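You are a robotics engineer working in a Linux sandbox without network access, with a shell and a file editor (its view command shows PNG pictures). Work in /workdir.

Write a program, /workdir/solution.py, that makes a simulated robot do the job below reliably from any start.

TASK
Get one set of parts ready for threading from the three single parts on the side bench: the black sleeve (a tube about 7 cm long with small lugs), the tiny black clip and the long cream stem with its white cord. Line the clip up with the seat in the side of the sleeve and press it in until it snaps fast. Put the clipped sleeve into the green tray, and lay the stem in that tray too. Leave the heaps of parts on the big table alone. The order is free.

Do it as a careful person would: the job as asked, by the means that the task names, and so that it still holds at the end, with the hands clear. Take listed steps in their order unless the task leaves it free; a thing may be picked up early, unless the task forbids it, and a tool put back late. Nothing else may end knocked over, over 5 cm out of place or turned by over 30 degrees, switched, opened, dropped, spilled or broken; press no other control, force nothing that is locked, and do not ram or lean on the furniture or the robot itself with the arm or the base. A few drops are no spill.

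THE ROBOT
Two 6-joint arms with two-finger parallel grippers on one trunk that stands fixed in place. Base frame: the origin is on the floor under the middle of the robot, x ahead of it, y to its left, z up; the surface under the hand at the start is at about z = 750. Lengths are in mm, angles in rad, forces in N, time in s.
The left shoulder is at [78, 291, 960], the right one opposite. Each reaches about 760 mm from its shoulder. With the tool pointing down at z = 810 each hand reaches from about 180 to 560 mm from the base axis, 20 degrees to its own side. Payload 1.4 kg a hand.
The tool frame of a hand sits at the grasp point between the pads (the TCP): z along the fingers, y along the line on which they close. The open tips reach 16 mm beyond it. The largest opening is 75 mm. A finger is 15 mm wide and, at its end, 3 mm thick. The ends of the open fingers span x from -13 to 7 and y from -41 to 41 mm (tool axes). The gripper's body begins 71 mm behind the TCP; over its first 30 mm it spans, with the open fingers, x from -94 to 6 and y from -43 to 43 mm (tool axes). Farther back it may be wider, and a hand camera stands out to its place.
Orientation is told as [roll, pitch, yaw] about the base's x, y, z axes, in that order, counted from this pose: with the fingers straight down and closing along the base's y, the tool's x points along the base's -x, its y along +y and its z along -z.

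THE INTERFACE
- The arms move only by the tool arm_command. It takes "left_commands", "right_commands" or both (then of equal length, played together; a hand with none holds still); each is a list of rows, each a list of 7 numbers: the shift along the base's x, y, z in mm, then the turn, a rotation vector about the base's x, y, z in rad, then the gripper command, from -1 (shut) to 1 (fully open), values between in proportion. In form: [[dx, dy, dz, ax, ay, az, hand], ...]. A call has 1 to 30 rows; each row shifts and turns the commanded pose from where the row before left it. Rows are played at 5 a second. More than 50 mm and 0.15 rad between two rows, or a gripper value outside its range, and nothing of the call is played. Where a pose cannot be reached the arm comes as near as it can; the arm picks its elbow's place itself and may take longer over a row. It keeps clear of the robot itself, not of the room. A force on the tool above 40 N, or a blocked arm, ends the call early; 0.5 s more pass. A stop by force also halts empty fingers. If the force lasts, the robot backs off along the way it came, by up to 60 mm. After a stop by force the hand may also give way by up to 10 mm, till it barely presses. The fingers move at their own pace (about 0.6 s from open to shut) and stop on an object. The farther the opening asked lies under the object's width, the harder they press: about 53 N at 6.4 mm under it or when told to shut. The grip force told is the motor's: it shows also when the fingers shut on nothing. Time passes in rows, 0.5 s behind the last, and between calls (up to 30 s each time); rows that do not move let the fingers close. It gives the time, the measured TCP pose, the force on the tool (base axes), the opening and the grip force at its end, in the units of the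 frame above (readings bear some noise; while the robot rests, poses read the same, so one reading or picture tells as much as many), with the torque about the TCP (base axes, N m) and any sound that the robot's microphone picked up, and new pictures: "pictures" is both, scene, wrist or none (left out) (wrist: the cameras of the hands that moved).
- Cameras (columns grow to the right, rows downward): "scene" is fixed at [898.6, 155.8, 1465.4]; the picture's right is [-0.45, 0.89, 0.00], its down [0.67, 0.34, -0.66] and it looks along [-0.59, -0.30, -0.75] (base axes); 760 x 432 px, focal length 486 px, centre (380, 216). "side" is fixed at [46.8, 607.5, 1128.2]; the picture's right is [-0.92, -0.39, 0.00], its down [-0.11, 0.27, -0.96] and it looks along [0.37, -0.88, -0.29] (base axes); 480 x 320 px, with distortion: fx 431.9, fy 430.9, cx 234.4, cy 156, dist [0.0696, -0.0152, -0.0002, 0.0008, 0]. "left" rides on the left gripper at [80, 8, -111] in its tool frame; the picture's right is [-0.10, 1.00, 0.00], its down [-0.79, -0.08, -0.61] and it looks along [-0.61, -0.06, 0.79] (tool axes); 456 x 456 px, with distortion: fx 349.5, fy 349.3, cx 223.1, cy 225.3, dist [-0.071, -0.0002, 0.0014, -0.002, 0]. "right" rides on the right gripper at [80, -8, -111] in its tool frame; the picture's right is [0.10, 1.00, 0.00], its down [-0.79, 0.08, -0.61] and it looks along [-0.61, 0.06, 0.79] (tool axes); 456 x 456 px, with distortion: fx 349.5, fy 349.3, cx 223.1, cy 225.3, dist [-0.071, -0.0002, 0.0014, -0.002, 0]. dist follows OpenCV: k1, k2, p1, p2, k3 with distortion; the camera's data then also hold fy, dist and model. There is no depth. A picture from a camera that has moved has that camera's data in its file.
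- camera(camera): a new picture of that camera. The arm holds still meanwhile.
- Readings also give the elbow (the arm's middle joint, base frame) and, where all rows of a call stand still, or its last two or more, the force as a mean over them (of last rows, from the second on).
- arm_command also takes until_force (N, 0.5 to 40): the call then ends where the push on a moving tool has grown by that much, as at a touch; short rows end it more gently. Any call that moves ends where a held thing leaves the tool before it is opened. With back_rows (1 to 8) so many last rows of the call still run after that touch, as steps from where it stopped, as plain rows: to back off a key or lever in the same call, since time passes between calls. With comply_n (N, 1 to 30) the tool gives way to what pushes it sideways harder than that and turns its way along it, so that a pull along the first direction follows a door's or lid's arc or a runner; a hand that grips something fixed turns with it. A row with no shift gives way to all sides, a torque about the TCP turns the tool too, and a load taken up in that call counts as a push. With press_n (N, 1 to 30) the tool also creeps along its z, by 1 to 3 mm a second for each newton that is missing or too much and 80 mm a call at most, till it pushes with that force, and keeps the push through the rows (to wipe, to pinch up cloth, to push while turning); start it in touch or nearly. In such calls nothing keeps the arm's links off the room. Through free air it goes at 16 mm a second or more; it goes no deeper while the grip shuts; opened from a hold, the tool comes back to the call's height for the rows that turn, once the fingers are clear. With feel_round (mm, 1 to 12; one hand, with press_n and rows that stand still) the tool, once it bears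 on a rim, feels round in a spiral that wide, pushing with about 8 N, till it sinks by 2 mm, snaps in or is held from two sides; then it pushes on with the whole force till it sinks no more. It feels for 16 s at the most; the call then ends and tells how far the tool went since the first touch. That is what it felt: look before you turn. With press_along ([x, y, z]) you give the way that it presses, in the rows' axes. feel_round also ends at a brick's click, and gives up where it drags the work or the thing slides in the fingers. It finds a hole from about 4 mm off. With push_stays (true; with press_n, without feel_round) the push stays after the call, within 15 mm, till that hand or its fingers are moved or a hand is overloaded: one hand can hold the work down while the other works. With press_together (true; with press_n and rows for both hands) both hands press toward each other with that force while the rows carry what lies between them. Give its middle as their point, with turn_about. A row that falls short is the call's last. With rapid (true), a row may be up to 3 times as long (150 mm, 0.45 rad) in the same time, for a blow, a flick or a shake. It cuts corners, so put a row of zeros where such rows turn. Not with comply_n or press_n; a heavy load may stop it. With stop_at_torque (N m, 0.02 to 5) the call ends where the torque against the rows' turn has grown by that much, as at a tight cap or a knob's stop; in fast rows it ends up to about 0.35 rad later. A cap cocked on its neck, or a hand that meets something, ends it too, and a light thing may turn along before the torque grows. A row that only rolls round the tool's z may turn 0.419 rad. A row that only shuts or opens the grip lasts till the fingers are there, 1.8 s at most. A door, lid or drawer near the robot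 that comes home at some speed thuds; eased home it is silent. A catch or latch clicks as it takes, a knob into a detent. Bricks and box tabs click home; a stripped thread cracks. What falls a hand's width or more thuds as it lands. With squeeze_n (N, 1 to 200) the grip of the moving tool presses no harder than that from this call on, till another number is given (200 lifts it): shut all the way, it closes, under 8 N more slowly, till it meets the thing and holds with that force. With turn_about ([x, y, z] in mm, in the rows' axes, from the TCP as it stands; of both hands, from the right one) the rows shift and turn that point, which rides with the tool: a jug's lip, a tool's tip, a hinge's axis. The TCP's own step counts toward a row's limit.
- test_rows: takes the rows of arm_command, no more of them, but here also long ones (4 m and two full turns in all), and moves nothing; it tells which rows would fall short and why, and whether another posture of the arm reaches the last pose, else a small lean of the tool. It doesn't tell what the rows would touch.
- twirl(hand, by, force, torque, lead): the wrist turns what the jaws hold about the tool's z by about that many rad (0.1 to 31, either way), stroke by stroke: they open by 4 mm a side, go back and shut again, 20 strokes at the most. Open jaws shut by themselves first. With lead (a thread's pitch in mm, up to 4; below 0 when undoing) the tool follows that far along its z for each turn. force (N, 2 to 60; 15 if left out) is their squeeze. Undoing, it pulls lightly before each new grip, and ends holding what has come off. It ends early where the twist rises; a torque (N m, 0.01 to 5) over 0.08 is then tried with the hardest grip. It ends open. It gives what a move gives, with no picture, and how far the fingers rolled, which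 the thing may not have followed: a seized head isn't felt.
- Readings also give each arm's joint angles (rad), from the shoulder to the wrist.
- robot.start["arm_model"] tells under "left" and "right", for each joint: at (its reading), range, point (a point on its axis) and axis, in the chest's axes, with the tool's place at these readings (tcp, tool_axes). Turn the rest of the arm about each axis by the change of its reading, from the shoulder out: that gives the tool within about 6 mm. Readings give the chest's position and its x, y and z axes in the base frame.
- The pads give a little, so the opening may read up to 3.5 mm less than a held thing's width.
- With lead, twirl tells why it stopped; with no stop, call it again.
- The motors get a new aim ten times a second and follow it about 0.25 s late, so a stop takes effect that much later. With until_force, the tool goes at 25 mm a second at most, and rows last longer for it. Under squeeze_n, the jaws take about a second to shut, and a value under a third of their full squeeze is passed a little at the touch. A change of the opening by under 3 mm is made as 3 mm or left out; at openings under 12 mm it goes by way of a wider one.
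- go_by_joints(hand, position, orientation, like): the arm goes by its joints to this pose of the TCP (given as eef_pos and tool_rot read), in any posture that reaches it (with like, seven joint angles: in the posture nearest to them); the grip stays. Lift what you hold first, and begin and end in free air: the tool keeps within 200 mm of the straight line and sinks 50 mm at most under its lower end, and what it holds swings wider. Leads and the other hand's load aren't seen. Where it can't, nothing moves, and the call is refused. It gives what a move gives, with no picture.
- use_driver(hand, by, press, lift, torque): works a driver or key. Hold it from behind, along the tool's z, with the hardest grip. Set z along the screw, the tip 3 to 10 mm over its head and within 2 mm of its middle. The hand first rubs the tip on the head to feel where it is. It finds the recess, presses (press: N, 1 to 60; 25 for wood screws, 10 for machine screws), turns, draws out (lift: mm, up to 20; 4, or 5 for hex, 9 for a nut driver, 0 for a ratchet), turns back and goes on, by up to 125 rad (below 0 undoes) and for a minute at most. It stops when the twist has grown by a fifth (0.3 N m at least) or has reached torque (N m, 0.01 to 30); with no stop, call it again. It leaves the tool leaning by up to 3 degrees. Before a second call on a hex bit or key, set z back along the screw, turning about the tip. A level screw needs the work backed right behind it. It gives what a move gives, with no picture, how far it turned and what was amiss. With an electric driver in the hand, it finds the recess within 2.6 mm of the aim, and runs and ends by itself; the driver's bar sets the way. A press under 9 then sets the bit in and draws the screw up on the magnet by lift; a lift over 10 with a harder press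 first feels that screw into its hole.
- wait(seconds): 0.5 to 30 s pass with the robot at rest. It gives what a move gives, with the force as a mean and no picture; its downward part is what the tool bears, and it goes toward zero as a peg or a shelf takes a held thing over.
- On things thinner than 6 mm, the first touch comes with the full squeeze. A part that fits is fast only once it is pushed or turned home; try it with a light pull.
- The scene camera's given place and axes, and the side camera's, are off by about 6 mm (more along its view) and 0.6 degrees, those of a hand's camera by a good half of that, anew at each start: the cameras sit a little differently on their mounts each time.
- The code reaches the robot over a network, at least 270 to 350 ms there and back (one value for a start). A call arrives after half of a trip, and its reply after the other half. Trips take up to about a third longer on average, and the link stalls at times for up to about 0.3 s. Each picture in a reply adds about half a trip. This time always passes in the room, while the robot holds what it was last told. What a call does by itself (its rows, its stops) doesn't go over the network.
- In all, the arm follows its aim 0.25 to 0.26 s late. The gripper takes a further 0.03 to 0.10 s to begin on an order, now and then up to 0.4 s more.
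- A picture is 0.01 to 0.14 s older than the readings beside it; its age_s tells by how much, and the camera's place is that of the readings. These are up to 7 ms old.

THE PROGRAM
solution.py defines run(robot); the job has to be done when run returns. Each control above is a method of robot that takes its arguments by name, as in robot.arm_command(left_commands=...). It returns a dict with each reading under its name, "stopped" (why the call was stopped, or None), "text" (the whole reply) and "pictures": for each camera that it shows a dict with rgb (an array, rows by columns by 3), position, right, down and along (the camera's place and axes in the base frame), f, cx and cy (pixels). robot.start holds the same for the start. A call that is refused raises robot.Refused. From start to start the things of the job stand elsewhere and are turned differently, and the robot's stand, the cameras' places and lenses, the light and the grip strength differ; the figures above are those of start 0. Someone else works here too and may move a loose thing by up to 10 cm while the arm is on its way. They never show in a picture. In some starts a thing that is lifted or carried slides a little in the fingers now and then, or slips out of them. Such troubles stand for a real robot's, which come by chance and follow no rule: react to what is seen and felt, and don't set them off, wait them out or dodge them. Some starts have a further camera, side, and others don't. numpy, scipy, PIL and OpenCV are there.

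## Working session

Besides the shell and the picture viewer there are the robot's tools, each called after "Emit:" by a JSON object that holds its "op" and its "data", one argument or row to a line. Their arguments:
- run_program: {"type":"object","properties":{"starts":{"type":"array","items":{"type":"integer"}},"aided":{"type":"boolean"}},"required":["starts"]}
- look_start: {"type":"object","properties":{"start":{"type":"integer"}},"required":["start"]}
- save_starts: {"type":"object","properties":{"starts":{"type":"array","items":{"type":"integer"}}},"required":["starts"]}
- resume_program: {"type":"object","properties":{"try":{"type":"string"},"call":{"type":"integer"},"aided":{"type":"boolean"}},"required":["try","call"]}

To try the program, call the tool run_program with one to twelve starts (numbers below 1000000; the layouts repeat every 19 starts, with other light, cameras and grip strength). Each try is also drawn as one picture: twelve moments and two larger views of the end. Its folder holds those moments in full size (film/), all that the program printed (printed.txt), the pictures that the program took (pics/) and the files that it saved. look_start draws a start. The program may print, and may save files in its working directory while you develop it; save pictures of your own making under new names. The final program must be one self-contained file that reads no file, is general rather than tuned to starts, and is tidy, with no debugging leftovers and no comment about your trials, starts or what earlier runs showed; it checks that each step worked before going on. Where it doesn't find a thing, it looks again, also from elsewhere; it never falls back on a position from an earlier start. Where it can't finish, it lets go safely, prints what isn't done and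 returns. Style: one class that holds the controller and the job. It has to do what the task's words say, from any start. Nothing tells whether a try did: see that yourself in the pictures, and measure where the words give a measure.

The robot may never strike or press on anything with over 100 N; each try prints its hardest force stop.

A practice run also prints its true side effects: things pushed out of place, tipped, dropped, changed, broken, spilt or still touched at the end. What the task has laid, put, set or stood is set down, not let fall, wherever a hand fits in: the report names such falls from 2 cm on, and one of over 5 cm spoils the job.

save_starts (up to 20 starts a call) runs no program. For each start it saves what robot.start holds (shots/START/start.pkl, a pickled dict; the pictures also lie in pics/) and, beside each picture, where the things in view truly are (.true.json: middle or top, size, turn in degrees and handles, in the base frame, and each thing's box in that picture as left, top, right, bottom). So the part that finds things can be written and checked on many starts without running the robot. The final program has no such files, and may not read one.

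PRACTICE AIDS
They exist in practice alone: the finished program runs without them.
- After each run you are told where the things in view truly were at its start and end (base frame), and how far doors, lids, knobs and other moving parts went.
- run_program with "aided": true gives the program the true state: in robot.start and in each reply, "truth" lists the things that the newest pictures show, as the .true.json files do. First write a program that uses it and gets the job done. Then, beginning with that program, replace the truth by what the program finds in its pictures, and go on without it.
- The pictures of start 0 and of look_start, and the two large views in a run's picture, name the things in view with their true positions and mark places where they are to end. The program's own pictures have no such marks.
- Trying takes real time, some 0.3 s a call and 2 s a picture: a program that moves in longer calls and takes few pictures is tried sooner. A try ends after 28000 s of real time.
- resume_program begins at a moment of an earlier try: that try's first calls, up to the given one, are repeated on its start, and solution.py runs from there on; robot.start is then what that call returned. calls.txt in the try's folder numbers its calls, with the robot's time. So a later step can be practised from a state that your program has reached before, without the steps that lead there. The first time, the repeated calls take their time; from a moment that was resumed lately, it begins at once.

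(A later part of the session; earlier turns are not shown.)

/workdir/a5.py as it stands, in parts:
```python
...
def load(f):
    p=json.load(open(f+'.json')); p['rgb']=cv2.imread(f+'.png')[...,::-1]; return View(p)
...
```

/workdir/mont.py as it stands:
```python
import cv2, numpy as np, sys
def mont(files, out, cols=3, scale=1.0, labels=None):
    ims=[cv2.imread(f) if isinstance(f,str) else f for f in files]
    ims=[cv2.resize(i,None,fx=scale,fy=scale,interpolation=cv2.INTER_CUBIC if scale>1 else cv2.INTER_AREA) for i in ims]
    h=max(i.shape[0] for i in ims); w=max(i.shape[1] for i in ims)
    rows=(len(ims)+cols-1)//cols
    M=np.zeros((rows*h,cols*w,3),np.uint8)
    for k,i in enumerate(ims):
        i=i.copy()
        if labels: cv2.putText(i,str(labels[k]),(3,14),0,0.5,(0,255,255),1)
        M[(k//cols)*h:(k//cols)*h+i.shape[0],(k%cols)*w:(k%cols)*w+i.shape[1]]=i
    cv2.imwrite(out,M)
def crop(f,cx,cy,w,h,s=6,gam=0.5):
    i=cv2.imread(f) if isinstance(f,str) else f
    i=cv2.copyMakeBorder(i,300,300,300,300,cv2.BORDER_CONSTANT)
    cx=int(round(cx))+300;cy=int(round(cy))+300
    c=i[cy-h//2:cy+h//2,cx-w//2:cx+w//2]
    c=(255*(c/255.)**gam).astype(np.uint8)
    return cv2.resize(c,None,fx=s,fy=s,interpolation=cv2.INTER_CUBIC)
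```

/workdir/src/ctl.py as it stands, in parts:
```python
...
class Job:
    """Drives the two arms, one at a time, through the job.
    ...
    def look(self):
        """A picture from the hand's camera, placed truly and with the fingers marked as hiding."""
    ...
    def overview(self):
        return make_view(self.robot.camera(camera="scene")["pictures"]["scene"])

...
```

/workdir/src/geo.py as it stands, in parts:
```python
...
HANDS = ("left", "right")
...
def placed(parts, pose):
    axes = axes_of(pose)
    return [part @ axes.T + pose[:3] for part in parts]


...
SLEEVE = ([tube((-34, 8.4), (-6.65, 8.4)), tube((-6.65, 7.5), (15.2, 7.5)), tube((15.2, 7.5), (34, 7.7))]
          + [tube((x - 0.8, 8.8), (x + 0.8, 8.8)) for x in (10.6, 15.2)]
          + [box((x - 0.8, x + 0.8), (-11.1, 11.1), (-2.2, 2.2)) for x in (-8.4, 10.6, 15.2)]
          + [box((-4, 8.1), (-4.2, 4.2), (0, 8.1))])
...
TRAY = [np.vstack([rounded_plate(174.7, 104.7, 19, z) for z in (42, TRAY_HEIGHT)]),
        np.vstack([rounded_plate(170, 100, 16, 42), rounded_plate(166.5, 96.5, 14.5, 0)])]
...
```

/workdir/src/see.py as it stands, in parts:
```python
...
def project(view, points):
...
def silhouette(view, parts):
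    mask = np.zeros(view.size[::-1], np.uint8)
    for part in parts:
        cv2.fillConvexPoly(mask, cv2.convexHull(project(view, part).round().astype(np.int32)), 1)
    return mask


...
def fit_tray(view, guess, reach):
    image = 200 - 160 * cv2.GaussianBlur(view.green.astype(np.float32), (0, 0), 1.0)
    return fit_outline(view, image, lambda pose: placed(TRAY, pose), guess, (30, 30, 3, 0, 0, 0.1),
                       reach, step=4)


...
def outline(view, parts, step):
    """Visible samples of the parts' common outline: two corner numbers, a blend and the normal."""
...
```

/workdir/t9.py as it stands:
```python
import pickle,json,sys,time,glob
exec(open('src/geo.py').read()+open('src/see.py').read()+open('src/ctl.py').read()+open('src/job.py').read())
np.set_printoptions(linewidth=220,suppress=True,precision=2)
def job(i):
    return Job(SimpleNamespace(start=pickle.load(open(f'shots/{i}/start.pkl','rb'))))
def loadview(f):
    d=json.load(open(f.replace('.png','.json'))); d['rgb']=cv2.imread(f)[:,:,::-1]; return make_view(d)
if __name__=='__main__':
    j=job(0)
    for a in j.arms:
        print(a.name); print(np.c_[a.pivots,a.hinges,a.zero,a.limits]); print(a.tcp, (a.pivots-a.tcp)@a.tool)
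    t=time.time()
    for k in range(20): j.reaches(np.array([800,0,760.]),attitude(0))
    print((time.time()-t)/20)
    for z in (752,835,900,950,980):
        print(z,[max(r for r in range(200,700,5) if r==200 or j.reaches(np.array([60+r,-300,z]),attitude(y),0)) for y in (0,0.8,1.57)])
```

Emit:
{"op": "run_program", "data": {
  "starts": [3,4,5,6,9,10,12,13,14,16,17,18],
  "aided": true
}}

```text
start 3: the program ran to its end; ended at 176 s after 149 calls; force stops 0; side effects: none; picture: runs/037_start3/film.png
truly, at the start (base frame, mm): spare black sleeve middle [334.0, 154.0, 758.0], turned 30.0 degrees; green tray middle [525.0, -123.0, 776.0], turned 2.0 degrees; spare stem middle [389.0, -24.0, 754.0], turned 10.0 degrees; loose clip middle [280.0, 120.0, 752.0], turned 180.0 degrees; stem's tied cord middle [289.0, -141.0, 752.0]
truly, at the end (base frame, mm): spare black sleeve middle [334.0, 154.0, 758.0], turned 30.0 degrees; green tray middle [529.0, -123.0, 772.0], turned 1.0 degrees; spare stem middle [490.0, -114.0, 759.0], turned 92.0 degrees; loose clip middle [280.0, 120.0, 752.0], turned 180.0 degrees; white tip middle [486.0, 0.0, 757.0], turned to -1.2 degrees (shut 0.0, open 90.0); stem's tied cord middle [535.0, -196.0, 756.0]
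truly, parts that move: white tip turns from 0 (shut) to 90 (open) degrees: -1.2 at the start, -77.9 to -1.1 on the way, -1.2 at the end
Setback: the sleeve is not where it seemed to be.
   at [96]
Setback: 1.003 is not a number from -1 to 1.
   at [96]
Setback: 1.003 is not a number from -1 to 1.
   at [96]
Setback: 1.003 is not a number from -1 to 1.
   at [96]
Setback: 1.003 is not a number from -1 to 1.
   at [96]
Setback: 1.003 is not a number from -1 to 1.
   at [96]
Setback: 1.003 is not a number from -1 to 1.
   at [96]
Setback: 1.003 is not a number from -1 to 1.
   at [96]
Setback: 1.003 is not a number from -1 to 1.
   at [96]
Setback: 1.003 is not a number from -1 to 1.
   at [96]
Setback: 1.003 is not a number from -1 to 1.
   at [96]
Setback: 1.003 is not a number from -1 to 1.
   at [96]
Setback: 1.003 is not a number from -1 to 1.
   at [96]
Setback: 1.003 is not a number from -1 to 1.
   at [96]
Setback: 1.003 is not a number from -1 to 1.
   at [96]
Setback: 1.003 is not a number from -1 to 1.
   at [96]
Setback: 1.003 is not a number from -1 to 1.
   at [96]
Setback: 1.003 is not a number from -1 to 1.
   at [96]
Setback: 1.003 is not a number from -1 to 1.
   at [96]
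Setback: 1.003 is not a number from -1 to 1.
   at [96]
Setback: 1.003 is not a number from -1 to 1.
   at [96]
Setback: 1.003 is not a number from -1 to 1.
   at [96]
Setback: 1.003 is not a number from -1 to 1.
   at [96]
Setback: 1.003 is not a number from -1 to 1.
   at [96]
Setback: 1.003 is not a number from -1 to 1.
   at [96]
Setback: 1.003 is not a number from -1 to 1.
   at [96]
Setback: 1.003 is not a number from -1 to 1.
   at [96]
Not done: the clip is not fast in the sleeve; the sleeve is not in the tray.

start 4: the program ran to its end; ended at 293 s after 190 calls; force stops 0; side effects: none; picture: runs/037_start4/film.png
truly, at the start (base frame, mm): spare black sleeve middle [432.0, 133.0, 758.0], turned 14.0 degrees; green tray middle [575.0, -123.0, 776.0], turned 2.0 degrees; spare stem middle [439.0, -24.0, 754.0], turned 10.0 degrees; stem's tied cord middle [339.0, -141.0, 752.0]; loose clip middle [330.0, 120.0, 752.0], turned 180.0 degrees
truly, at the end (base frame, mm): spare black sleeve middle [580.0, -22.0, 767.0], turned -6.0 degrees; green tray middle [581.0, -128.0, 772.0], turned 1.0 degrees; spare stem middle [572.0, -125.0, 758.0], turned 93.0 degrees
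truly, parts that move: white tip turns from 0 (shut) to 90 (open) degrees: -1.2 at the start, -88.6 to 3.9 on the way, 3.9 at the end
  [155] heard: snap
Done.

start 5: the program ran to its end; ended at 41 s after 71 calls; force stops 0; side effects: none; picture: runs/037_start5/film.png
truly, at the start (base frame, mm): spare black sleeve middle [394.0, 142.0, 758.0], turned -62.0 degrees; green tray middle [525.0, -173.0, 776.0], turned 2.0 degrees; spare stem middle [389.0, -74.0, 754.0], turned 10.0 degrees; stem's tied cord middle [289.0, -191.0, 752.0]; loose clip middle [280.0, 70.0, 752.0], turned 180.0 degrees
truly, at the end (base frame, mm): spare black sleeve middle [394.0, 142.0, 758.0], turned -62.0 degrees; green tray middle [533.0, -247.0, 772.0], turned 1.0 degrees; spare stem middle [389.0, -75.0, 755.0], turned 10.0 degrees; stem's tied cord middle [289.0, -192.0, 752.0]; white tip middle [502.0, -54.0, 753.0], turned to -1.2 degrees (shut 0.0, open 90.0); loose clip middle [280.0, 70.0, 752.0], turned 180.0 degrees; steel scoop middle [800.0, -400.0, 771.0], turned 0.0 degrees
truly, parts that move: white tip turns from 0 (shut) to 90 (open) degrees: -1.2 at the start, -1.2 to -1.2 on the way, -1.2 at the end
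  [5] MOVED tray [525.0, -173.0, 776.0] [533.0, -247.0, 773.0]
Setback: the tray is not where it seemed to be.
   at [12]
Setback: 1.003 is not a number from -1 to 1.
   at [12]
Setback: 1.003 is not a number from -1 to 1.
   at [12]
Setback: 1.003 is not a number from -1 to 1.
   at [12]
Setback: 1.003 is not a number from -1 to 1.
   at [12]
Setback: 1.003 is not a number from -1 to 1.
   at [12]
Setback: 1.003 is not a number from -1 to 1.
   at [12]
Setback: 1.003 is not a number from -1 to 1.
   at [12]
Setback: 1.003 is not a number from -1 to 1.
   at [12]
Setback: 1.003 is not a number from -1 to 1.
   at [12]
Setback: 1.003 is not a number from -1 to 1.
   at [12]
Setback: 1.003 is not a number from -1 to 1.
   at [12]
Setback: 1.003 is not a number from -1 to 1.
   at [12]
Setback: 1.003 is not a number from -1 to 1.
   at [12]
Setback: 1.003 is not a number from -1 to 1.
   at [12]
Setback: 1.003 is not a number from -1 to 1.
   at [12]
Setback: 1.003 is not a number from -1 to 1.
   at [12]
Setback: 1.003 is not a number from -1 to 1.
   at [12]
Setback: 1.003 is not a number from -1 to 1.
   at [12]
Setback: 1.003 is not a number from -1 to 1.
   at [12]
Setback: 1.003 is not a number from -1 to 1.
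   at [12]
Setback: 1.003 is not a number from -1 to 1.
   at [12]
Setback: 1.003 is not a number from -1 to 1.
   at [12]
Setback: 1.003 is not a number from -1 to 1.
   at [12]
Setback: 1.003 is not a number from -1 to 1.
   at [12]
Setback: 1.003 is not a number from -1 to 1.
   at [12]
Setback: 1.003 is not a number from -1 to 1.
   at [12]
Setback: 1.003 is not a number from -1 to 1.
   at [12]
Setback: 1.003 is not a number from -1 to 1.
   at [12]
Setback: 1.003 is not a number from -1 to 1.
   at [12]
Not done: the stem is not in the tray; the clip is not fast in the sleeve; the sleeve is not in the tray.

start 6: the program ran to its end; ended at 424 s after 256 calls; force stops 0; side effects: none; picture: runs/037_start6/film.png
truly, at the start (base frame, mm): spare black sleeve middle [256.0, -53.0, 758.0], turned 83.0 degrees; green tray middle [520.0, -176.0, 776.0], turned 3.0 degrees; spare stem middle [383.0, -76.0, 754.0], turned 7.0 degrees; loose clip middle [280.0, 70.0, 752.0], turned 180.0 degrees; stem's tied cord middle [245.0, -162.0, 760.0]
truly, at the end (base frame, mm): spare black sleeve middle [506.0, -271.0, 762.0], turned 1.0 degrees; green tray middle [525.0, -176.0, 772.0], turned 4.0 degrees; spare stem middle [455.0, -178.0, 758.0], turned 84.0 degrees; loose clip middle [508.0, -271.0, 771.0], turned 1.0 degrees; stem's tied cord middle [516.0, -282.0, 756.0]; white tip middle [466.0, -64.0, 757.0], turned to -4.4 degrees (shut 0.0, open 90.0)
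truly, parts that move: white tip turns from 0 (shut) to 90 (open) degrees: 0.6 at the start, -4.4 to 60.4 on the way, -4.4 at the end
  [76] stopped in row 10 (right hand): the held thing left the tool; the commanded pose is now the measured one
Setback: the right arm stopped: stopped in row 10 (right hand): the held thing left the tool; the commanded pose is now the measured one.
   at [76]
Setback: the sleeve is not where it seemed to be.
   at [112]
  [199] heard: snap
Setback: the sleeve is not where it seemed to be.
   at [219]
Done.

start 9: the program ran to its end; ended at 252 s after 155 calls; force stops 0; side effects: none; picture: runs/037_start9/film.png
truly, at the start (base frame, mm): spare black sleeve middle [288.0, -89.0, 758.0], turned -64.0 degrees; green tray middle [575.0, -223.0, 776.0], turned 2.0 degrees; spare stem middle [439.0, -124.0, 754.0], turned 10.0 degrees; loose clip middle [330.0, 20.0, 752.0], turned 180.0 degrees; stem's tied cord middle [339.0, -241.0, 752.0]
truly, at the end (base frame, mm): spare black sleeve middle [532.0, -243.0, 767.0], turned 92.0 degrees; green tray middle [576.0, -223.0, 776.0], turned 2.0 degrees; spare stem middle [439.0, -124.0, 754.0], turned 10.0 degrees; stem's tied cord middle [339.0, -241.0, 752.0]; loose clip middle [533.0, -241.0, 775.0], turned 92.0 degrees
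Setback: the tray is not where it seemed to be.
   at [12]
Setback: the tray is not where it seemed to be.
   at [18]
Setback: the tray is not where it seemed to be.
   at [24]
Setback: the tray is not where it seemed to be.
   at [30]
Setback: the tray is not where it seemed to be.
   at [36]
Setback: the tray is not where it seemed to be.
   at [42]
  [119] heard: snap
Not done: the stem is not in the tray.

start 10: the program ran to its end; ended at 618 s after 394 calls; force stops 0; side effects: none; picture: runs/037_start10/film.png
truly, at the start (base frame, mm): spare black sleeve middle [265.0, -5.0, 758.0], turned 52.0 degrees; green tray middle [525.0, -173.0, 776.0], turned 2.0 degrees; spare stem middle [389.0, -74.0, 754.0], turned 10.0 degrees; loose clip middle [280.0, 70.0, 752.0], turned 180.0 degrees; stem's tied cord middle [289.0, -191.0, 752.0]
truly, at the end (base frame, mm): spare black sleeve middle [523.0, -250.0, 766.0], turned 95.0 degrees; green tray middle [566.0, -169.0, 776.0], turned 4.0 degrees; spare stem middle [390.0, -71.0, 754.0], turned 11.0 degrees; stem's tied cord middle [290.0, -191.0, 752.0]; loose clip middle [523.0, -248.0, 774.0], turned -85.0 degrees
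truly, parts that move: white tip turns from 0 (shut) to 90 (open) degrees: -1.2 at the start, -1.2 to -0.2 on the way, -0.8 at the end
  [357] heard: snap
Not done: the stem is not in the tray.

start 12: the program ran to its end; ended at 342 s after 238 calls; force stops 0; side effects: none; picture: runs/037_start12/film.png
truly, at the start (base frame, mm): spare black sleeve middle [420.0, 150.0, 758.0], turned 7.0 degrees; green tray middle [575.0, -73.0, 776.0], turned 2.0 degrees; spare stem middle [439.0, 26.0, 754.0], turned 10.0 degrees; loose clip middle [330.0, 170.0, 752.0], turned 180.0 degrees; stem's tied cord middle [339.0, -91.0, 752.0]
truly, at the end (base frame, mm): spare black sleeve middle [580.0, 35.0, 766.0], turned -2.0 degrees; green tray middle [579.0, -73.0, 772.0], turned 1.0 degrees; spare stem middle [574.0, -71.0, 758.0], turned 93.0 degrees
truly, parts that move: white tip turns from 0 (shut) to 90 (open) degrees: -1.2 at the start, -90 to 10 on the way, 8.8 at the end
Setback: the sleeve is not where it seemed to be.
   at [113]
  [198] heard: snap
Done.

start 13: the program ran to its end; ended at 299 s after 193 calls; force stops 0; side effects: none; picture: runs/037_start13/film.png
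truly, at the start (base frame, mm): spare black sleeve middle [384.0, 51.0, 758.0], turned -85.0 degrees; green tray middle [525.0, -173.0, 776.0], turned 2.0 degrees; spare stem middle [389.0, -74.0, 754.0], turned 10.0 degrees; loose clip middle [280.0, 70.0, 752.0], turned 180.0 degrees; stem's tied cord middle [289.0, -191.0, 752.0]
truly, at the end (base frame, mm): spare black sleeve middle [506.0, -280.0, 764.0], turned -133.0 degrees; green tray middle [528.0, -178.0, 772.0], turned 2.0 degrees; spare stem middle [483.0, -174.0, 759.0], turned 89.0 degrees; loose clip middle [505.0, -281.0, 772.0], turned 50.0 degrees; stem's tied cord middle [531.0, -253.0, 755.0]; white tip middle [486.0, -60.0, 757.0], turned to -1.2 degrees (shut 0.0, open 90.0)
truly, parts that move: white tip turns from 0 (shut) to 90 (open) degrees: -1.2 at the start, -81.6 to -1.1 on the way, -1.2 at the end
  [150] heard: snap
Done.

start 14: the program ran to its end; ended at 295 s after 191 calls; force stops 0; side effects: none; picture: runs/037_start14/film.png
truly, at the start (base frame, mm): spare black sleeve middle [332.0, 80.0, 758.0], turned -102.0 degrees; green tray middle [525.0, -173.0, 776.0], turned 2.0 degrees; spare stem middle [389.0, -74.0, 754.0], turned 10.0 degrees; stem's tied cord middle [289.0, -191.0, 752.0]; loose clip middle [280.0, 70.0, 752.0], turned 180.0 degrees
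truly, at the end (base frame, mm): spare black sleeve middle [543.0, -273.0, 762.0], turned -135.0 degrees; green tray middle [533.0, -177.0, 772.0], turned 1.0 degrees; spare stem middle [505.0, -166.0, 759.0], turned 94.0 degrees; loose clip middle [541.0, -275.0, 771.0], turned 45.0 degrees; stem's tied cord middle [552.0, -241.0, 756.0]; white tip middle [498.0, -52.0, 757.0], turned to -1.2 degrees (shut 0.0, open 90.0)
truly, parts that move: white tip turns from 0 (shut) to 90 (open) degrees: -1.2 at the start, -80.2 to -1.2 on the way, -1.2 at the end
  [149] heard: snap
Done.

start 16: the program ran to its end; ended at 297 s after 206 calls; force stops 0; side effects: none; picture: runs/037_start16/film.png
truly, at the start (base frame, mm): spare black sleeve middle [365.0, 0.0, 758.0], turned -71.0 degrees; green tray middle [623.0, 125.0, 776.0], turned 92.0 degrees; spare stem middle [524.0, -11.0, 754.0], turned 100.0 degrees; loose clip middle [380.0, -120.0, 752.0], turned -90.0 degrees; stem's tied cord middle [641.0, -111.0, 752.0]
truly, at the end (base frame, mm): spare black sleeve middle [334.0, -117.0, 758.0], turned -89.0 degrees; green tray middle [709.0, 111.0, 772.0], turned 92.0 degrees; spare stem middle [525.0, -11.0, 755.0], turned 100.0 degrees; loose clip middle [334.0, -119.0, 767.0], turned -89.0 degrees; white tip middle [504.0, 102.0, 753.0], turned to -1.2 degrees (shut 0.0, open 90.0)
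truly, parts that move: white tip turns from 0 (shut) to 90 (open) degrees: -1.2 at the start, -1.2 to -1.2 on the way, -1.2 at the end
  [9] MOVED tray [623.0, 125.0, 776.0] [656.0, 120.0, 776.0]
  [10] MOVED tray [656.0, 120.0, 776.0] [704.0, 112.0, 774.0]
Setback: the tray is not where it seemed to be.
   at [16]
Setback: neither arm can reach.
   at [22]
Setback: neither arm can reach.
   at [29]
Setback: neither arm can reach.
   at [36]
Setback: neither arm can reach.
   at [41]
Setback: neither arm can reach.
   at [45]
Setback: the sleeve is not where it seemed to be.
   at [58]
Setback: the clip is not where it seemed to be.
   at [70]
  [147] heard: snap
Setback: neither arm can reach.
   at [186]
Setback: neither arm can reach.
   at [191]
Setback: neither arm can reach.
   at [195]
Setback: neither arm can reach.
   at [199]
Setback: neither arm can reach.
   at [203]
Not done: the stem is not in the tray; the sleeve is not in the tray.

start 17: the program ran to its end; ended at 351 s after 227 calls; force stops 0; side effects: none; picture: runs/037_start17/film.png
truly, at the start (base frame, mm): spare black sleeve middle [316.0, -96.0, 758.0], turned 17.0 degrees; green tray middle [623.0, 125.0, 776.0], turned 92.0 degrees; spare stem middle [524.0, -11.0, 754.0], turned 100.0 degrees; loose clip middle [380.0, -120.0, 752.0], turned -90.0 degrees; stem's tied cord middle [641.0, -111.0, 752.0]
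truly, at the end (base frame, mm): spare black sleeve middle [516.0, 123.0, 767.0], turned -87.0 degrees; green tray middle [632.0, 113.0, 776.0], turned 92.0 degrees; spare stem middle [524.0, -12.0, 754.0], turned 100.0 degrees; loose clip middle [517.0, 121.0, 776.0], turned 96.0 degrees
truly, parts that move: white tip turns from 0 (shut) to 90 (open) degrees: -1.2 at the start, -1.2 to -1.2 on the way, -1.2 at the end
Setback: the stem is not where it seemed to be.
   at [41]
Setback: the stem is not where it seemed to be.
   at [48]
Setback: the stem is not where it seemed to be.
   at [82]
Setback: the stem is not where it seemed to be.
   at [90]
  [116] left hand out of reach, approached as far as the arm can: row 1 (row 1: the arm can't take that pose from this posture; short by 0.0 mm and 0.07 rad)
Setback: the left arm stopped: out of reach.
   at [116]
  [186] heard: snap
Not done: the stem is not in the tray.

start 18: the program ran to its end; ended at 356 s after 220 calls; force stops 0; side effects: none; picture: runs/037_start18/film.png
truly, at the start (base frame, mm): spare black sleeve middle [427.0, 92.0, 758.0], turned -139.0 degrees; green tray middle [525.0, -173.0, 776.0], turned 2.0 degrees; spare stem middle [389.0, -74.0, 754.0], turned 10.0 degrees; stem's tied cord middle [289.0, -191.0, 752.0]; loose clip middle [280.0, 70.0, 752.0], turned 180.0 degrees
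truly, at the end (base frame, mm): spare black sleeve middle [547.0, -161.0, 763.0], turned 92.0 degrees; green tray middle [532.0, -169.0, 772.0], turned 1.0 degrees; spare stem middle [508.0, -155.0, 759.0], turned 93.0 degrees; stem's tied cord middle [544.0, -231.0, 756.0]; loose clip middle [547.0, -158.0, 771.0], turned 91.0 degrees; white tip middle [503.0, -41.0, 757.0], turned to -1.2 degrees (shut 0.0, open 90.0)
truly, parts that move: white tip turns from 0 (shut) to 90 (open) degrees: -1.2 at the start, -85.4 to -1.2 on the way, -1.2 at the end
  [155] heard: snap
Done.
```

```bash
cd /workdir; for s in 3 6 12; do echo "== $s"; grep -B6 "SETBACK the sleeve\|SETBACK the right" runs/037_start$s/more.txt | cut -c1-200; done; echo == 9; head -12 runs/037_start9/more.txt | cut -c1-200
```

```text
== 3
[85] r left the clip is not fast in the sleeve the sleeve is not in the tray
[86] r search sleeve [327.7 149.1 758.4   0.    0.   -2.6]
[87] r search clip [273.7 114.1 752.5   0.    0.   -3. ]
[94] l hand [[ 0.8   1.16 -5.42] [ 1.16  0.8  -2.77] [ 0.57  1.02 -4.95]] [ 0.3   1.27 -4.38] [-2.32 -2.11 -3.19] 0.95
[96] l recognise sleeve [336.9 151.1 760.3] [   0.    0. -157.] 0.70
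[96] l recognise sleeve [335.1 154.  760.9] [ 0.2  0.  29.8] 0.85
[96] SETBACK the sleeve is not where it seemed to be
== 6
[45] r clasp stem 5. [327.1 -78.1 746.2]
[63] r search tray [ 525.3 -261.6  752.5    0.     0.     1.6]
[63] r left the tray is not back in its place the clip is not fast in the sleeve the sleeve is not in the tray
[66] r tray [ 0.  98.5 24.   0.   0. ] [  0.4 -29.2  -0.2   0.    0.    0. ] 0.95 [-6.8 92.1  0.   0.   0.   0. ]
[72] r clasp tray 2.5 [ 429.2 -297.5  777. ]
  [76] stopped in row 10 (right hand): the held thing left the tool; the commanded pose is now the measured one
[76] SETBACK the right arm stopped: stopped in row 10 (right hand): the held thing left the tool; the commanded pose is now the measured one
--
[102] r left the clip is not fast in the sleeve the sleeve is not in the tray
[103] r search sleeve [253.5 -45.6 758.4   0.    0.    1.4]
[104] r search clip [278.7  76.7 752.5   0.    0.    3.1]
[110] l hand [[ 4.66  0.88  0.43] [ 4.36  0.26 -1.69] [ 4.05 -0.05  0.82]] [ 1.72  4.02 -0.15] [-2.52 -2.15  2.64] 0.92
[112] l recognise sleeve [242.1 -71.4 760.9] [-0.1  0.  88.6] 0.99
[112] l recognise sleeve [248.6 -46.9 760.7] [ -1.   0. 261.] 0.73
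[112] SETBACK the sleeve is not where it seemed to be
--
[205] r search tray [ 522.3 -169.3  751.2    0.     0.     1.6]
[205] r left the sleeve is not in the tray
[209] l search sleeve [245.6 -68.3 758.4   0.    0.    1.5]
[217] r hand [[-0.44  0.69  0.79] [-0.4  -0.01  0.5 ] [-0.7   0.08  1.25]] [-4.53  1.86  4.18] [ 1.61 -0.02  0.05] 0.92
[219] r recognise sleeve [241.  -50.6 753.2] [  0.1   0.  257. ] 0.73
[219] r recognise sleeve [242.7 -68.4 760.3] [  0.5   0.  260.2] 0.65
[219] SETBACK the sleeve is not where it seemed to be
== 12
[103] r search tray [592.6 -72.1 759.1   0.    0.    1.6]
[103] r left the clip is not fast in the sleeve the sleeve is not in the tray
[104] r search sleeve [429.8 155.2 758.4   0.    0.   -3. ]
[105] r search clip [339.  175.4 752.5   0.    0.    3. ]
[111] l hand [[-1.96  1.47 -0.05] [-1.69  1.2   1.05] [-1.48  1.21  2.31]] [-2.05  0.64  1.1 ] [-3.74 -3.02  8.01] 0.60
[113] l recognise sleeve [436.2 148.9 760.5] [-0.1  0.  11.6] 0.55
[113] SETBACK the sleeve is not where it seemed to be
== 9
[3] r search tray [ 571.6 -223.2  758.1    0.     0.     1.6]
[3] r left the stem is not in the tray the clip is not fast in the sleeve the sleeve is not in the tray
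[4] r search stem [[ 328.9 -137.8  754. ] [ 435.1 -121.7  754. ]]
[10] r hand [[-0.61  2.59  2.16] [ 0.05 -1.21  2.88] [-3.61  2.29 -0.11]] [-1.2   1.41  1.65] [-7.29 -0.46  3.41] 0.94
[12] r tray [ 0.  98.5 24.   0.   3.1] [  4.9 -48.8  -2.8   0.    0.   -0. ] 0.81 [   2.9 -100.     0.     0.     0.     0. ]
[12] SETBACK the tray is not where it seemed to be
[15] r search tray [ 571.6 -223.2  758.     0.     0.     1.6]
[15] r left the stem is not in the tray the clip is not fast in the sleeve the sleeve is not in the tray
[16] r search stem [[ 328.9 -137.7  754. ] [ 435.1 -121.8  754. ]]
[18] r tray [ 0.  98.5 24.   0.   3.1] [  4.9 -51.4  -3.1   0.    0.   -0. ] 0.87 [   2.9 -100.     0.     0.     0.     0. ]
[18] SETBACK the tray is not where it seemed to be
[21] r search tray [ 571.6 -223.2  758.     0.     0.     1.6]
```

```bash
cd /workdir && for s in 10 16 17; do echo "== $s"; grep -v " seat \| track \| pick \| push \| recognise clip\| left the" runs/037_start$s/more.txt | head -60 | cut -c1-170; done
```

```text
== 10
[3] r search tray [ 519.5 -172.5  746.     0.     0.     1.6]
[4] r search stem [[289.3 -94.5 754. ] [364.5 -83.2 754. ]]
[10] r hand [[-1.89  1.71 -0.48] [-0.48  2.18  1.86] [-1.87 -0.7  -0.75]] [-0.94  1.5   0.21] [-1.03 -1.29  3.45] 0.93
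[12] r tray [ 0.  98.5 24.   0.   0. ] [ 4.1 -2.3  0.1  0.   0.  -0. ] 0.93 [ -42.  -112.4    0.     0.     0.     0. ]
[18] r clasp tray 2.7 [ 426.6 -176.1  776.9]
[32] r search tray [ 475.3 -283.9  739.7    0.     0.     1.6]
[36] r tray [ 0.  98.5 24.   0.   0. ] [  7.7 -24.4   0.    0.    0.   -0. ] 0.95 [ 44.2 111.4   0.    0.    0.    0. ]
[43] r clasp tray 2.7 [ 381.9 -310.9  771.9]
[55] r search tray [ 526.1 -175.   745.8    0.     0.     1.6]
[56] r search stem [[289.3 -94.2 754. ] [369.7 -81.7 754. ]]
[59] r tray [ 0.  98.5 24.   0.   0. ] [  6.1 -25.   -0.1   0.    0.   -0. ] 0.96 [  4.7 -99.9   0.    0.    0.    0. ]
[64] r clasp tray 2.7 [ 434.2 -202.3  775. ]
[79] r search tray [ 529.5 -274.8  739.9    0.     0.     1.6]
[83] r tray [ 0.  98.5 24.   0.   0. ] [  8.3 -24.   -0.1   0.    0.   -0. ] 0.97 [-3.4 99.8  0.   0.   0.   0. ]
[88] r clasp tray 2.7 [ 441.  -302.5  772.8]
[101] r search tray [ 533.  -175.1  745.4    0.     0.     1.6]
[102] r search stem [[289.3 -94.  754. ] [377.4 -79.7 754. ]]
[105] r tray [ 0.  98.5 24.   0.   0. ] [  6.9 -27.7  -0.2   0.    0.   -0. ] 0.99 [  5.9 -99.8   0.    0.    0.    0. ]
[111] r clasp tray 2.7 [ 442.4 -207.1  775.3]
[124] r search tray [ 537.6 -270.7  740.     0.     0.     1.6]
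[128] r tray [ 0.  98.5 24.   0.   0. ] [  8.1 -23.6   0.    0.    0.   -0. ] 0.96 [-4.6 95.6  0.   0.   0.   0. ]
[134] r clasp tray 2.7 [ 446.7 -298.5  775. ]
[147] r search tray [ 540.7 -174.2  745.2    0.     0.     1.6]
[148] r search stem [[288.3 -93.3 754. ] [385.1 -77.8 754. ]]
[151] r tray [ 0.  98.5 24.   0.   0. ] [ 6.7 -0.7  0.   0.   0.  -0. ] 0.91 [  6.4 -99.8   0.    0.    0.    0. ]
[157] r clasp tray 2.7 [ 448.5 -179.6  776. ]
[171] r search tray [ 547.2 -272.9  740.4    0.     0.     1.6]
[175] r tray [ 0.  98.5 24.   0.   0. ] [  8.2 -24.3  -0.    0.    0.   -0. ] 0.96 [-6.4 98.7  0.   0.   0.   0. ]
[181] r clasp tray 2.7 [ 456.1 -303.6  776.3]
[194] r search tray [ 549.8 -171.4  744.9    0.     0.     1.6]
[195] r search stem [[289.9 -93.3 754. ] [396.3 -75.  754. ]]
[198] r tray [ 0.  98.5 24.   0.   3.1] [ 6.5 -2.6 -0.   0.   0.  -0. ] 0.89 [ -34.3 -104.5    0.     0.     0.     0. ]
[203] r clasp tray 2.7 [ 459.6 -181.1  774.6]
[218] r search tray [ 517.3 -271.8  740.1    0.     0.     1.6]
[222] r tray [ 0.  98.5 24.   0.   3.1] [  6.3 -12.   -0.3   0.    0.   -0. ] 0.88 [ 32.5 100.5   0.    0.    0.   -0. ]
[228] r clasp tray 2.7 [ 425.8 -291.2  773.2]
[241] r search tray [ 555.1 -169.8  744.7    0.     0.     1.7]
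[242] r search stem [[289.9 -93.3 754. ] [400.  -73.6 754. ]]
[245] r tray [ 0.  98.5 24.   0.   3.1] [ 7.1 -3.3 -0.1  0.   0.  -0. ] 0.89 [ -33.3 -104.8    0.     0.     0.     0. ]
[253] r clasp tray 2.7 [ 464.8 -181.2  774.3]
[265] r search tray [ 521.8 -269.1  740.     0.     0.     1.7]
[268] r tray [ 0.  98.5 24.   0.   3.1] [  6.4 -12.2  -0.2   0.    0.   -0. ] 0.86 [33.3 99.3  0.   0.   0.  -0. ]
[274] r clasp tray 2.7 [ 429.7 -289.6  775.5]
[287] r search tray [ 559.  -168.2  744.3    0.     0.     1.7]
[288] r search sleeve [272.7 -11.1 758.4   0.    0.    0.9]
[289] r search clip [287.5  63.  752.5   0.    0.    3. ]
[296] r hand [[ 0.13  0.65  0.92] [ 0.32  0.51 -0.32] [-1.56  0.4  -1.95]] [-0.74  2.11 -0.24] [ 0.24  0.18 -0.59] 0.93
[298] r recognise sleeve [261.8   1.8 757.2] [-0.9  0.  51.5] 1.85
[311] r table 752.23
[316] r clasp clip 6.2 [273.3  79.1 755. ]
[318] r in hand -5.30 5.80 2.71 6.2 | true [74.1 35.1 20. ] dy131 t2,0 S265,-5
[320] r recognise sleeve [260.    3.1 758.8] [-0.6  0.  51.9] 1.91
[345] r after open | true [ 2.2  0.4 10. ] dy181 t0,0 S265,-5
  [357] heard: snap
[360] r after press | true [ 1.4 -0.2  9. ] dy180 t0,0 S265,-5
[363] r search tray [ 559.  -168.2  744.2    0.     0.     1.7]
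[364] r search sleeve [272.2 -11.  758.4   0.    0.    0.9]
[368] r recognise sleeve [261.4   1.2 757.4] [-1.3  0.  51.6] 1.79
[368] r sleeve plan [-26.4   0.   -6.    0.    0. ] [ 525.6 -249.3  760.9    0.     0.     1.7]
[379] r clasp sleeve 18.4 [243.8 -16.7 750.6]
== 16
[3] r search tray [636.6 137.6 747.9   0.    0.    0. ]
[8] l search stem [[ 569.5 -127.   754. ] [ 549.4  -38.5  754. ]]
  [9] MOVED tray [623.0, 125.0, 776.0] [656.0, 120.0, 776.0]
  [10] MOVED tray [656.0, 120.0, 776.0] [704.0, 112.0, 774.0]
[14] l hand [[ 1.77  2.25  0.27] [ 2.16  2.65 -3.12] [ 1.28  2.21 -0.88]] [ 0.62  2.87 -1.24] [-3.65  0.47 -3.63] 0.71
[16] l tray [-168.5    0.    24.     0.     4.7] [0. 0. 0. 0. 0. 0.] 0.00 [-101.8   96.1    0.     0.     0.     0. ]
[16] SETBACK the tray is not where it seemed to be
[19] r search tray [724.5 123.1 744.6   0.    0.    0. ]
[22] l search stem [[532.7 -62.8 754. ] [511.5  36.3 754. ]]
[22] SETBACK neither arm can reach
[26] r search tray [724.6 123.1 744.6   0.    0.    0. ]
[29] l search stem [[532.2 -63.6 754. ] [511.1  36.  754. ]]
[29] SETBACK neither arm can reach
[33] r search tray [724.7 123.2 744.8   0.    0.    0. ]
[36] l search stem [[531.8 -63.4 754. ] [510.5  38.8 754. ]]
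[36] SETBACK neither arm can reach
[40] r search tray [724.7 123.1 744.7   0.    0.    0. ]
[41] r search stem [[562.9 -93.4 754. ] [553.  -16.7 754. ]]
[41] SETBACK neither arm can reach
[44] r search tray [724.6 123.2 744.7   0.    0.    0. ]
[45] r search stem [[564.2 -92.5 754. ] [551.2 -15.9 754. ]]
[45] SETBACK neither arm can reach
[48] r search tray [724.6 123.1 744.7   0.    0.    0. ]
[49] r search sleeve [392.2  19.6 758.4   0.    0.    1.9]
[50] r search clip [406.6 -98.5 752.5   0.    0.   -2.4]
[56] r hand [[ 2.06  0.05 -4.64] [ 1.72 -0.17 -3.08] [ 1.56 -0.   -5.69]] [ 1.22 -1.3  -4.47] [ 3.54 -1.77 -0.14] 0.93
[58] r recognise sleeve [380.1  11.5 760. ] [  0.1   0.  289.5] 0.44
[58] SETBACK the sleeve is not where it seemed to be
[61] r search tray [724.5 123.2 744.6   0.    0.    0. ]
[64] l search sleeve [357.6 -13.9 758.4   0.    0.    1.9]
[66] r search clip [407.  -98.2 752.5   0.    0.    1.2]
[68] r recognise sleeve [373.8  -1.2 759.9] [ -0.6   0.  289.3] 1.85
[70] SETBACK the clip is not where it seemed to be
[73] r search tray [724.4 123.  744.4   0.    0.    0. ]
[76] l search sleeve [357.9 -14.2 758.4   0.    0.    1.9]
[80] l search clip [ 378.1 -140.3  752.5    0.     0.     1.6]
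[83] r recognise sleeve [373.6  -1.3 759.8] [ -1.1   0.  289.3] 1.82
[90] r hand [[-0.3  -1.14 -0.7 ] [ 0.08 -0.85  0.99] [-0.   -1.45 -0.06]] [ 0.64 -2.29 -4.39] [0.97 0.18 1.2 ] 0.93
[103] r table 750.94
[111] r clasp clip 6.3 [ 387.3 -124.   752.7]
[113] r in hand -5.10 6.10 1.69 6.3 | true [118.3 -24.9  20. ] dy-21 t0,0 S365,0
[116] r recognise sleeve [374.2   0.  760.5] [  0.3   0.  289.2] 1.66
[135] r after open | true [ 1.9 -0.6 10. ] dy0 t0,0 S367,1
  [147] heard: snap
[150] r after press | true [2.2 0.3 9. ] dy0 t0,0 S367,1
[153] r search tray [724.4 123.  744.5   0.    0.    0. ]
[156] l search sleeve [358.5 -10.8 758.4   0.    0.    1.8]
[160] r recognise sleeve [377.4  -0.  760.7] [ -0.4   0.  288.5] 1.87
[160] r sleeve plan [-19.6   0.   -6.    0.    3.1] [ 340.  -120.   758.4    0.     0.     4.7]
[170] r clasp sleeve 18.5 [371.1  17.7 753.9]
[185] r search tray [724.8 123.2 744.8   0.    0.    0. ]
[186] r search sleeve [362.9 -94.5 758.4   0.    0.    1.5]
[186] SETBACK neither arm can reach
[190] r search tray [724.9 123.3 745.    0.    0.    0. ]
[191] r search sleeve [362.9 -94.2 758.4   0.    0.    1.5]
[191] SETBACK neither arm can reach
[194] r search tray [724.6 123.1 744.6   0.    0.    0. ]
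[195] r search sleeve [363.  -94.2 758.4   0.    0.    1.5]
[195] SETBACK neither arm can reach
[198] r search tray [724.6 123.1 744.7   0.    0.    0. ]
== 17
[3] r search tray [613.  122.  761.4   0.    0.    0. ]
[4] r search stem [[ 526.4 -112.4  754. ] [ 504.1   17.2  754. ]]
[10] l hand [[ 0.55 -3.3  -2.48] [ 0.72 -1.83 -3.44] [ 0.22 -1.75 -2.72]] [ 1.49 -1.81 -2.88] [-1.83  4.88  5.38] 0.89
[12] l tray [-168.5    0.    24.     0.     4.7] [12.2  8.   0.2  0.   0.  -0. ] 0.94 [-56.7 128.    0.    0.    0.    0. ]
[18] l clasp tray 2.8 [458.6 125.8 775.2]
[33] r search tray [552.8 259.1 753.3   0.    0.    0. ]
[34] r search stem [[ 525.4 -110.9  754. ] [ 490.9   87.5  754. ]]
[34] l stem plan [170.    0.   -3.    0.3   3.1] [644.5 290.1 756.    0.    0.    3.2]
[38] l stem [[506.3  97.4 754. ] [534.3 -72.2 754. ]] 17.22
[38] l stem plan [170.    0.   -3.    0.3   3.1] [644.5 290.1 756.    0.    0.    3.2]
[41] l stem [[507.8  99.5 754. ] [531.1 -37.8 754. ]] 7.99
[41] SETBACK the stem is not where it seemed to be
[44] r search tray [552.9 259.2 753.2   0.    0.    0. ]
[45] r search stem [[ 525.8 -113.2  754. ] [ 491.4   85.9  754. ]]
[45] l stem plan [170.    0.   -3.    0.3   3.1] [644.5 290.3 756.    0.    0.    3.2]
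[48] l stem [[506.5  97.3 754. ] [533.7 -68.6 754. ]] 16.23
[48] SETBACK the stem is not where it seemed to be
[51] r search tray [553.4 258.8 753.7   0.    0.    0. ]
[54] l search stem [[527.5 -31.4 754. ] [513.4  40.8 754. ]]
[56] l tray [-168.5    0.    24.     0.     4.7] [14.4 11.8 -0.4  0.   0.  -0. ] 0.95 [-0.8 70.   0.   0.   0.   0. ]
[61] l clasp tray 2.8 [399.3 271.6 772.9]
[76] r search tray [550.1 328.3 753.1   0.    0.    0. ]
[80] l search stem [[529.7 -39.  754. ] [516.6  27.9 754. ]]
[80] l stem plan [170.    0.   -3.    0.3   3.1] [642.3 298.8 756.    0.    0.    3.1]
[82] l stem [[506.9 100.4 754. ] [527.8 -24.1 754. ]] 3.56
[82] SETBACK the stem is not where it seemed to be
[85] r search tray [549.8 328.5 752.8   0.    0.    0. ]
[88] l search stem [[529.8 -38.  754. ] [516.2  31.7 754. ]]
[88] l stem plan [170.    0.   -3.    0.3   3.1] [642.  298.9 756.    0.    0.    3.1]
[90] l stem [[507.  100.2 754. ] [528.  -27.3 754. ]] 5.42
[90] SETBACK the stem is not where it seemed to be
[93] r search tray [549.9 328.5 752.9   0.    0.    0. ]
[100] l hand [[-0.68 -1.17  2.09] [-1.19  0.62  0.04] [-1.51 -0.57  1.11]] [ 0.35 -2.14 -1.8 ] [0.48 0.11 0.22] 0.75
[102] l tray [-168.5    0.    24.     0.     4.7] [14.5 12.1  0.   0.   0.   0. ] 0.94 [  63.1 -206.5    0.     0.     0.     0. ]
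[108] l clasp tray 2.5 [395.7 338.5 772.6]
  [116] left hand out of reach, approached as far as the arm can: row 1 (row 1: the arm can't take that pose from this posture; short by 0.0 mm and 0.07 rad)
[116] SETBACK the left arm stopped: out of reach
[121] r search tray [621.6 109.7 762.    0.    0.    0. ]
[122] r search sleeve [ 301.1 -100.3  758.4    0.     0.    -2.9]
[123] r search clip [ 363.4 -122.5  752.5    0.     0.    -2.4]
[130] r hand [[ 2.94 -1.21  1.14] [ 2.2  -1.79  0.82] [ 2.13 -1.66  0.15]] [ 0.93 -2.73  0.7 ] [-1.    1.52 -0.88] 0.92
[132] r recognise sleeve [ 318.7 -100.9  758.8] [ 0.8  0.  17.7] 2.07
[149] r table 751.98
[157] r clasp clip 6.2 [ 381.9 -126.7  753.5]
[159] r in hand -5.80 5.40 1.50 6.2 | true [ 55.1 -42.   19. ] dy256 t0,0 S316,-96
[161] r recognise sleeve [317.3 -99.1 760.1] [ 0.5  0.  17.9] 1.96
[174] r after open | true [ 1.9 -0.4 10. ] dy183 t0,0 S319,-95
  [186] heard: snap
[189] r after press | true [ 1.9 -0.4  9. ] dy183 t0,0 S319,-95
[192] r search tray [621.7 109.7 762.    0.    0.    0. ]
[193] r search sleeve [304.3 -99.5 758.4   0.    0.   -3. ]
[200] l hand [[ 0.69 -1.09 -3.68] [ 0.91 -1.   -1.04] [ 0.97 -0.94 -1.36]] [ 1.66 -1.97 -3.83] [0.59 0.01 0.25] 0.93
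[202] l recognise sleeve [320.6 -82.8 754.9] [ 1.1  0.  11.9] 2.09
[202] l sleeve plan [-26.4   0.   -6.    0.    0. ] [517.2 127.1 760.9   0.2   0.    4.7]
[213] l clasp sleeve 18.2 [297.3 -88.4 750.8]
[227] r search tray [622.2 109.6 762.1   0.    0.    0. ]
```

```bash
cd /workdir && cat > lg.py <<'EOF'
"""replay helper: views as the job saw them"""
from t9 import *
from mont import mont
def pics(run):
    return sorted(glob.glob(f'runs/{run}/pics/*.png'))
def picat(run,n):
    """picture file of spy call n (1-based)"""
    log=pickle.load(open(f'runs/{run}/log.pkl','rb'))
    k=sum(1 for c in log[:n] if c[0]=='camera')
    return [f for f in pics(run) if not f.split('/')[-1].startswith('000')][k-1]
EOF
python3 - <<'EOF'
import os; os.chdir('/workdir')
from lg import *
L=[('037_start9',12),('037_start10',36),('037_start6',66),('037_start10',32),('037_start17',38),('037_start17',41)]
fs=[picat(*x) for x in L]; print(fs)
mont([cv2.imread(f)[:, 150:606] if 'scene' in f else f for f in fs],'v/a.png',3,1.0,[f'{a} {b}' for a,b in L])
EOF
```

```text
['runs/037_start9/pics/013_right.png', 'runs/037_start10/pics/044_right.png', 'runs/037_start6/pics/083_right.png', 'runs/037_start10/pics/039_scene.png', 'runs/037_start17/pics/047_left.png', 'runs/037_start17/pics/050_left.png']
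```

View /workdir/v/a.png

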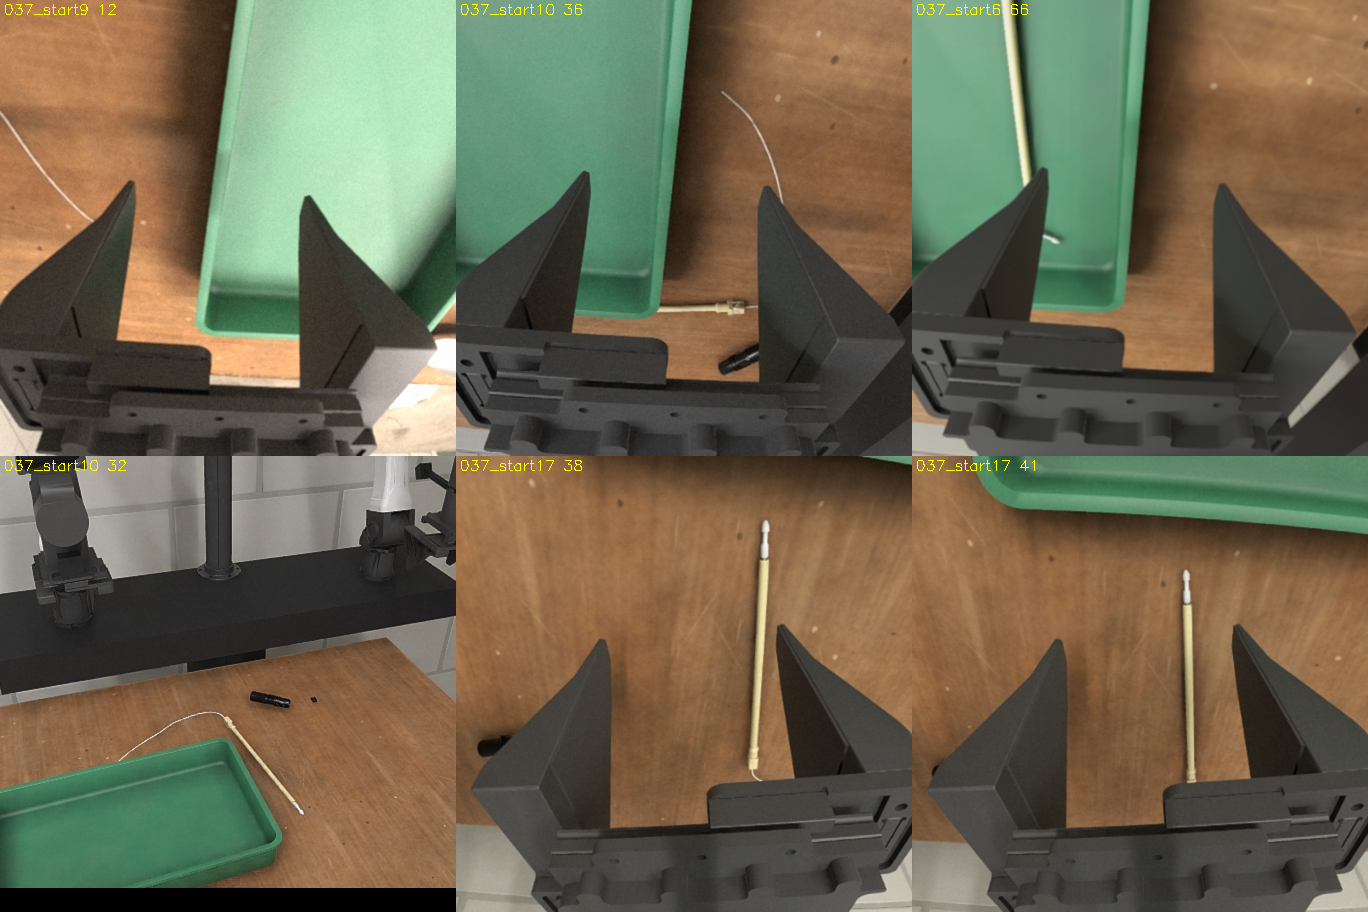

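```bash
cd /workdir && cat >> lg.py <<'EOF'
class Rep(Job):
    pass
def jobat(run,n,arm=None):
    """a Job with the hand calibration as logged up to call n, and the view of that call"""
    import re
    log=pickle.load(open(f'runs/{run}/log.pkl','rb')); i=int(run.split('start')[1])
    st=pickle.load(open(f'shots/{i%19}/start.pkl','rb')); f=picat(run,n)
    d=json.load(open(f.replace('.png','.json'))); d['rgb']=cv2.imread(f)[:,:,::-1]
    cam=log[n-1][1]['camera']
    j=Job(SimpleNamespace(start=st,camera=lambda camera:{'pictures':{cam:d}})); j.state={**st,**log[n-1][2]}
    for l in open(f'runs/{run}/more.txt'):
        m=re.match(r'\[(\d+)\] (\w) hand (.*)',l)
        if m and int(m[1])<n:
            a=j.arms['lr'.index(m[2])]; v=re.findall(r'\[([^\[\]]*)\]',m[3]); 
            a.tilt=np.radians(np.array(v[-2].split(),float))
            if float(l.split()[-1])>0.6: a.fingers=a.fingers+np.array(v[-1].split(),float)
    if cam=='scene': return j,j.overview()
    j.arm=j.arms[HANDS.index(cam)]
    return j,j.look()
def truthat(run,n):
    T={}
    for k,kw,o in pickle.load(open(f'runs/{run}/log.pkl','rb'))[:n]:
        for t in o.get('truth',[]): T[t['name'].split()[-1]]=t
    return {k:np.r_[t['centre'],0,0,np.radians(t.get('yaw',0))] for k,t in T.items()}
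def show(v,masks=(),parts=()):
    im=np.ascontiguousarray((255*(v.rgb/255)**0.7).astype(np.uint8)[:,:,::-1])
    for m,c in zip(masks,((0,0,255),(255,0,0),(0,255,255))):
        cv2.drawContours(im,cv2.findContours(m.astype(np.uint8),cv2.RETR_LIST,cv2.CHAIN_APPROX_NONE)[0],-1,c,1)
    for p,c in zip(parts,((255,0,255),(255,255,0))):
        a,b,bl,n=outline(v,p,4); C=np.vstack(p)
        if len(a):
            for q in project(v,C[a]*(1-bl)+C[b]*bl): cv2.circle(im,tuple(q.round().astype(int).tolist()),1,c,-1)
    return im
EOF
python3 - <<'EOF'
import os; os.chdir('/workdir')
from lg import *
ims=[]
for run,n,g in [('037_start9',12,(571.6,-223.2,1.6)),('037_start10',36,(475.3,-283.9,1.6)),('037_start6',66,(525.3,-261.6,1.6))]:
    j,v=jobat(run,n); g=np.r_[g[:2],750,0,0,g[2]]; s,sc=fit_tray(v,g,40); print(s-g,sc,truthat(run,n)['tray']-g)
    ims.append(show(v,[silhouette(v,v.hidden)],[placed(TRAY,g),placed(TRAY,s)]))
for run,n in [('037_start3',96),('037_start6',112),('037_start12',113)]:
    j,v=jobat(run,n); ims.append(show(v,[silhouette(v,v.hidden)],[placed(SLEEVE,truthat(run,n)['sleeve'])]))
mont(ims,'v/a.png',3)
EOF
```

```text
[0. 0. 0. 0. 0. 0.] 0.0 [ 3.4   0.2  26.    0.    0.   -1.57]
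[  5.83 -12.61   0.33   0.     0.    -0.  ] 0.7578125 [ 7.7  -1.1  22.    0.    0.   -1.57]
[0. 0. 0. 0. 0. 0.] 0.0 [ 2.7  -6.4  22.    0.    0.   -1.53]
```

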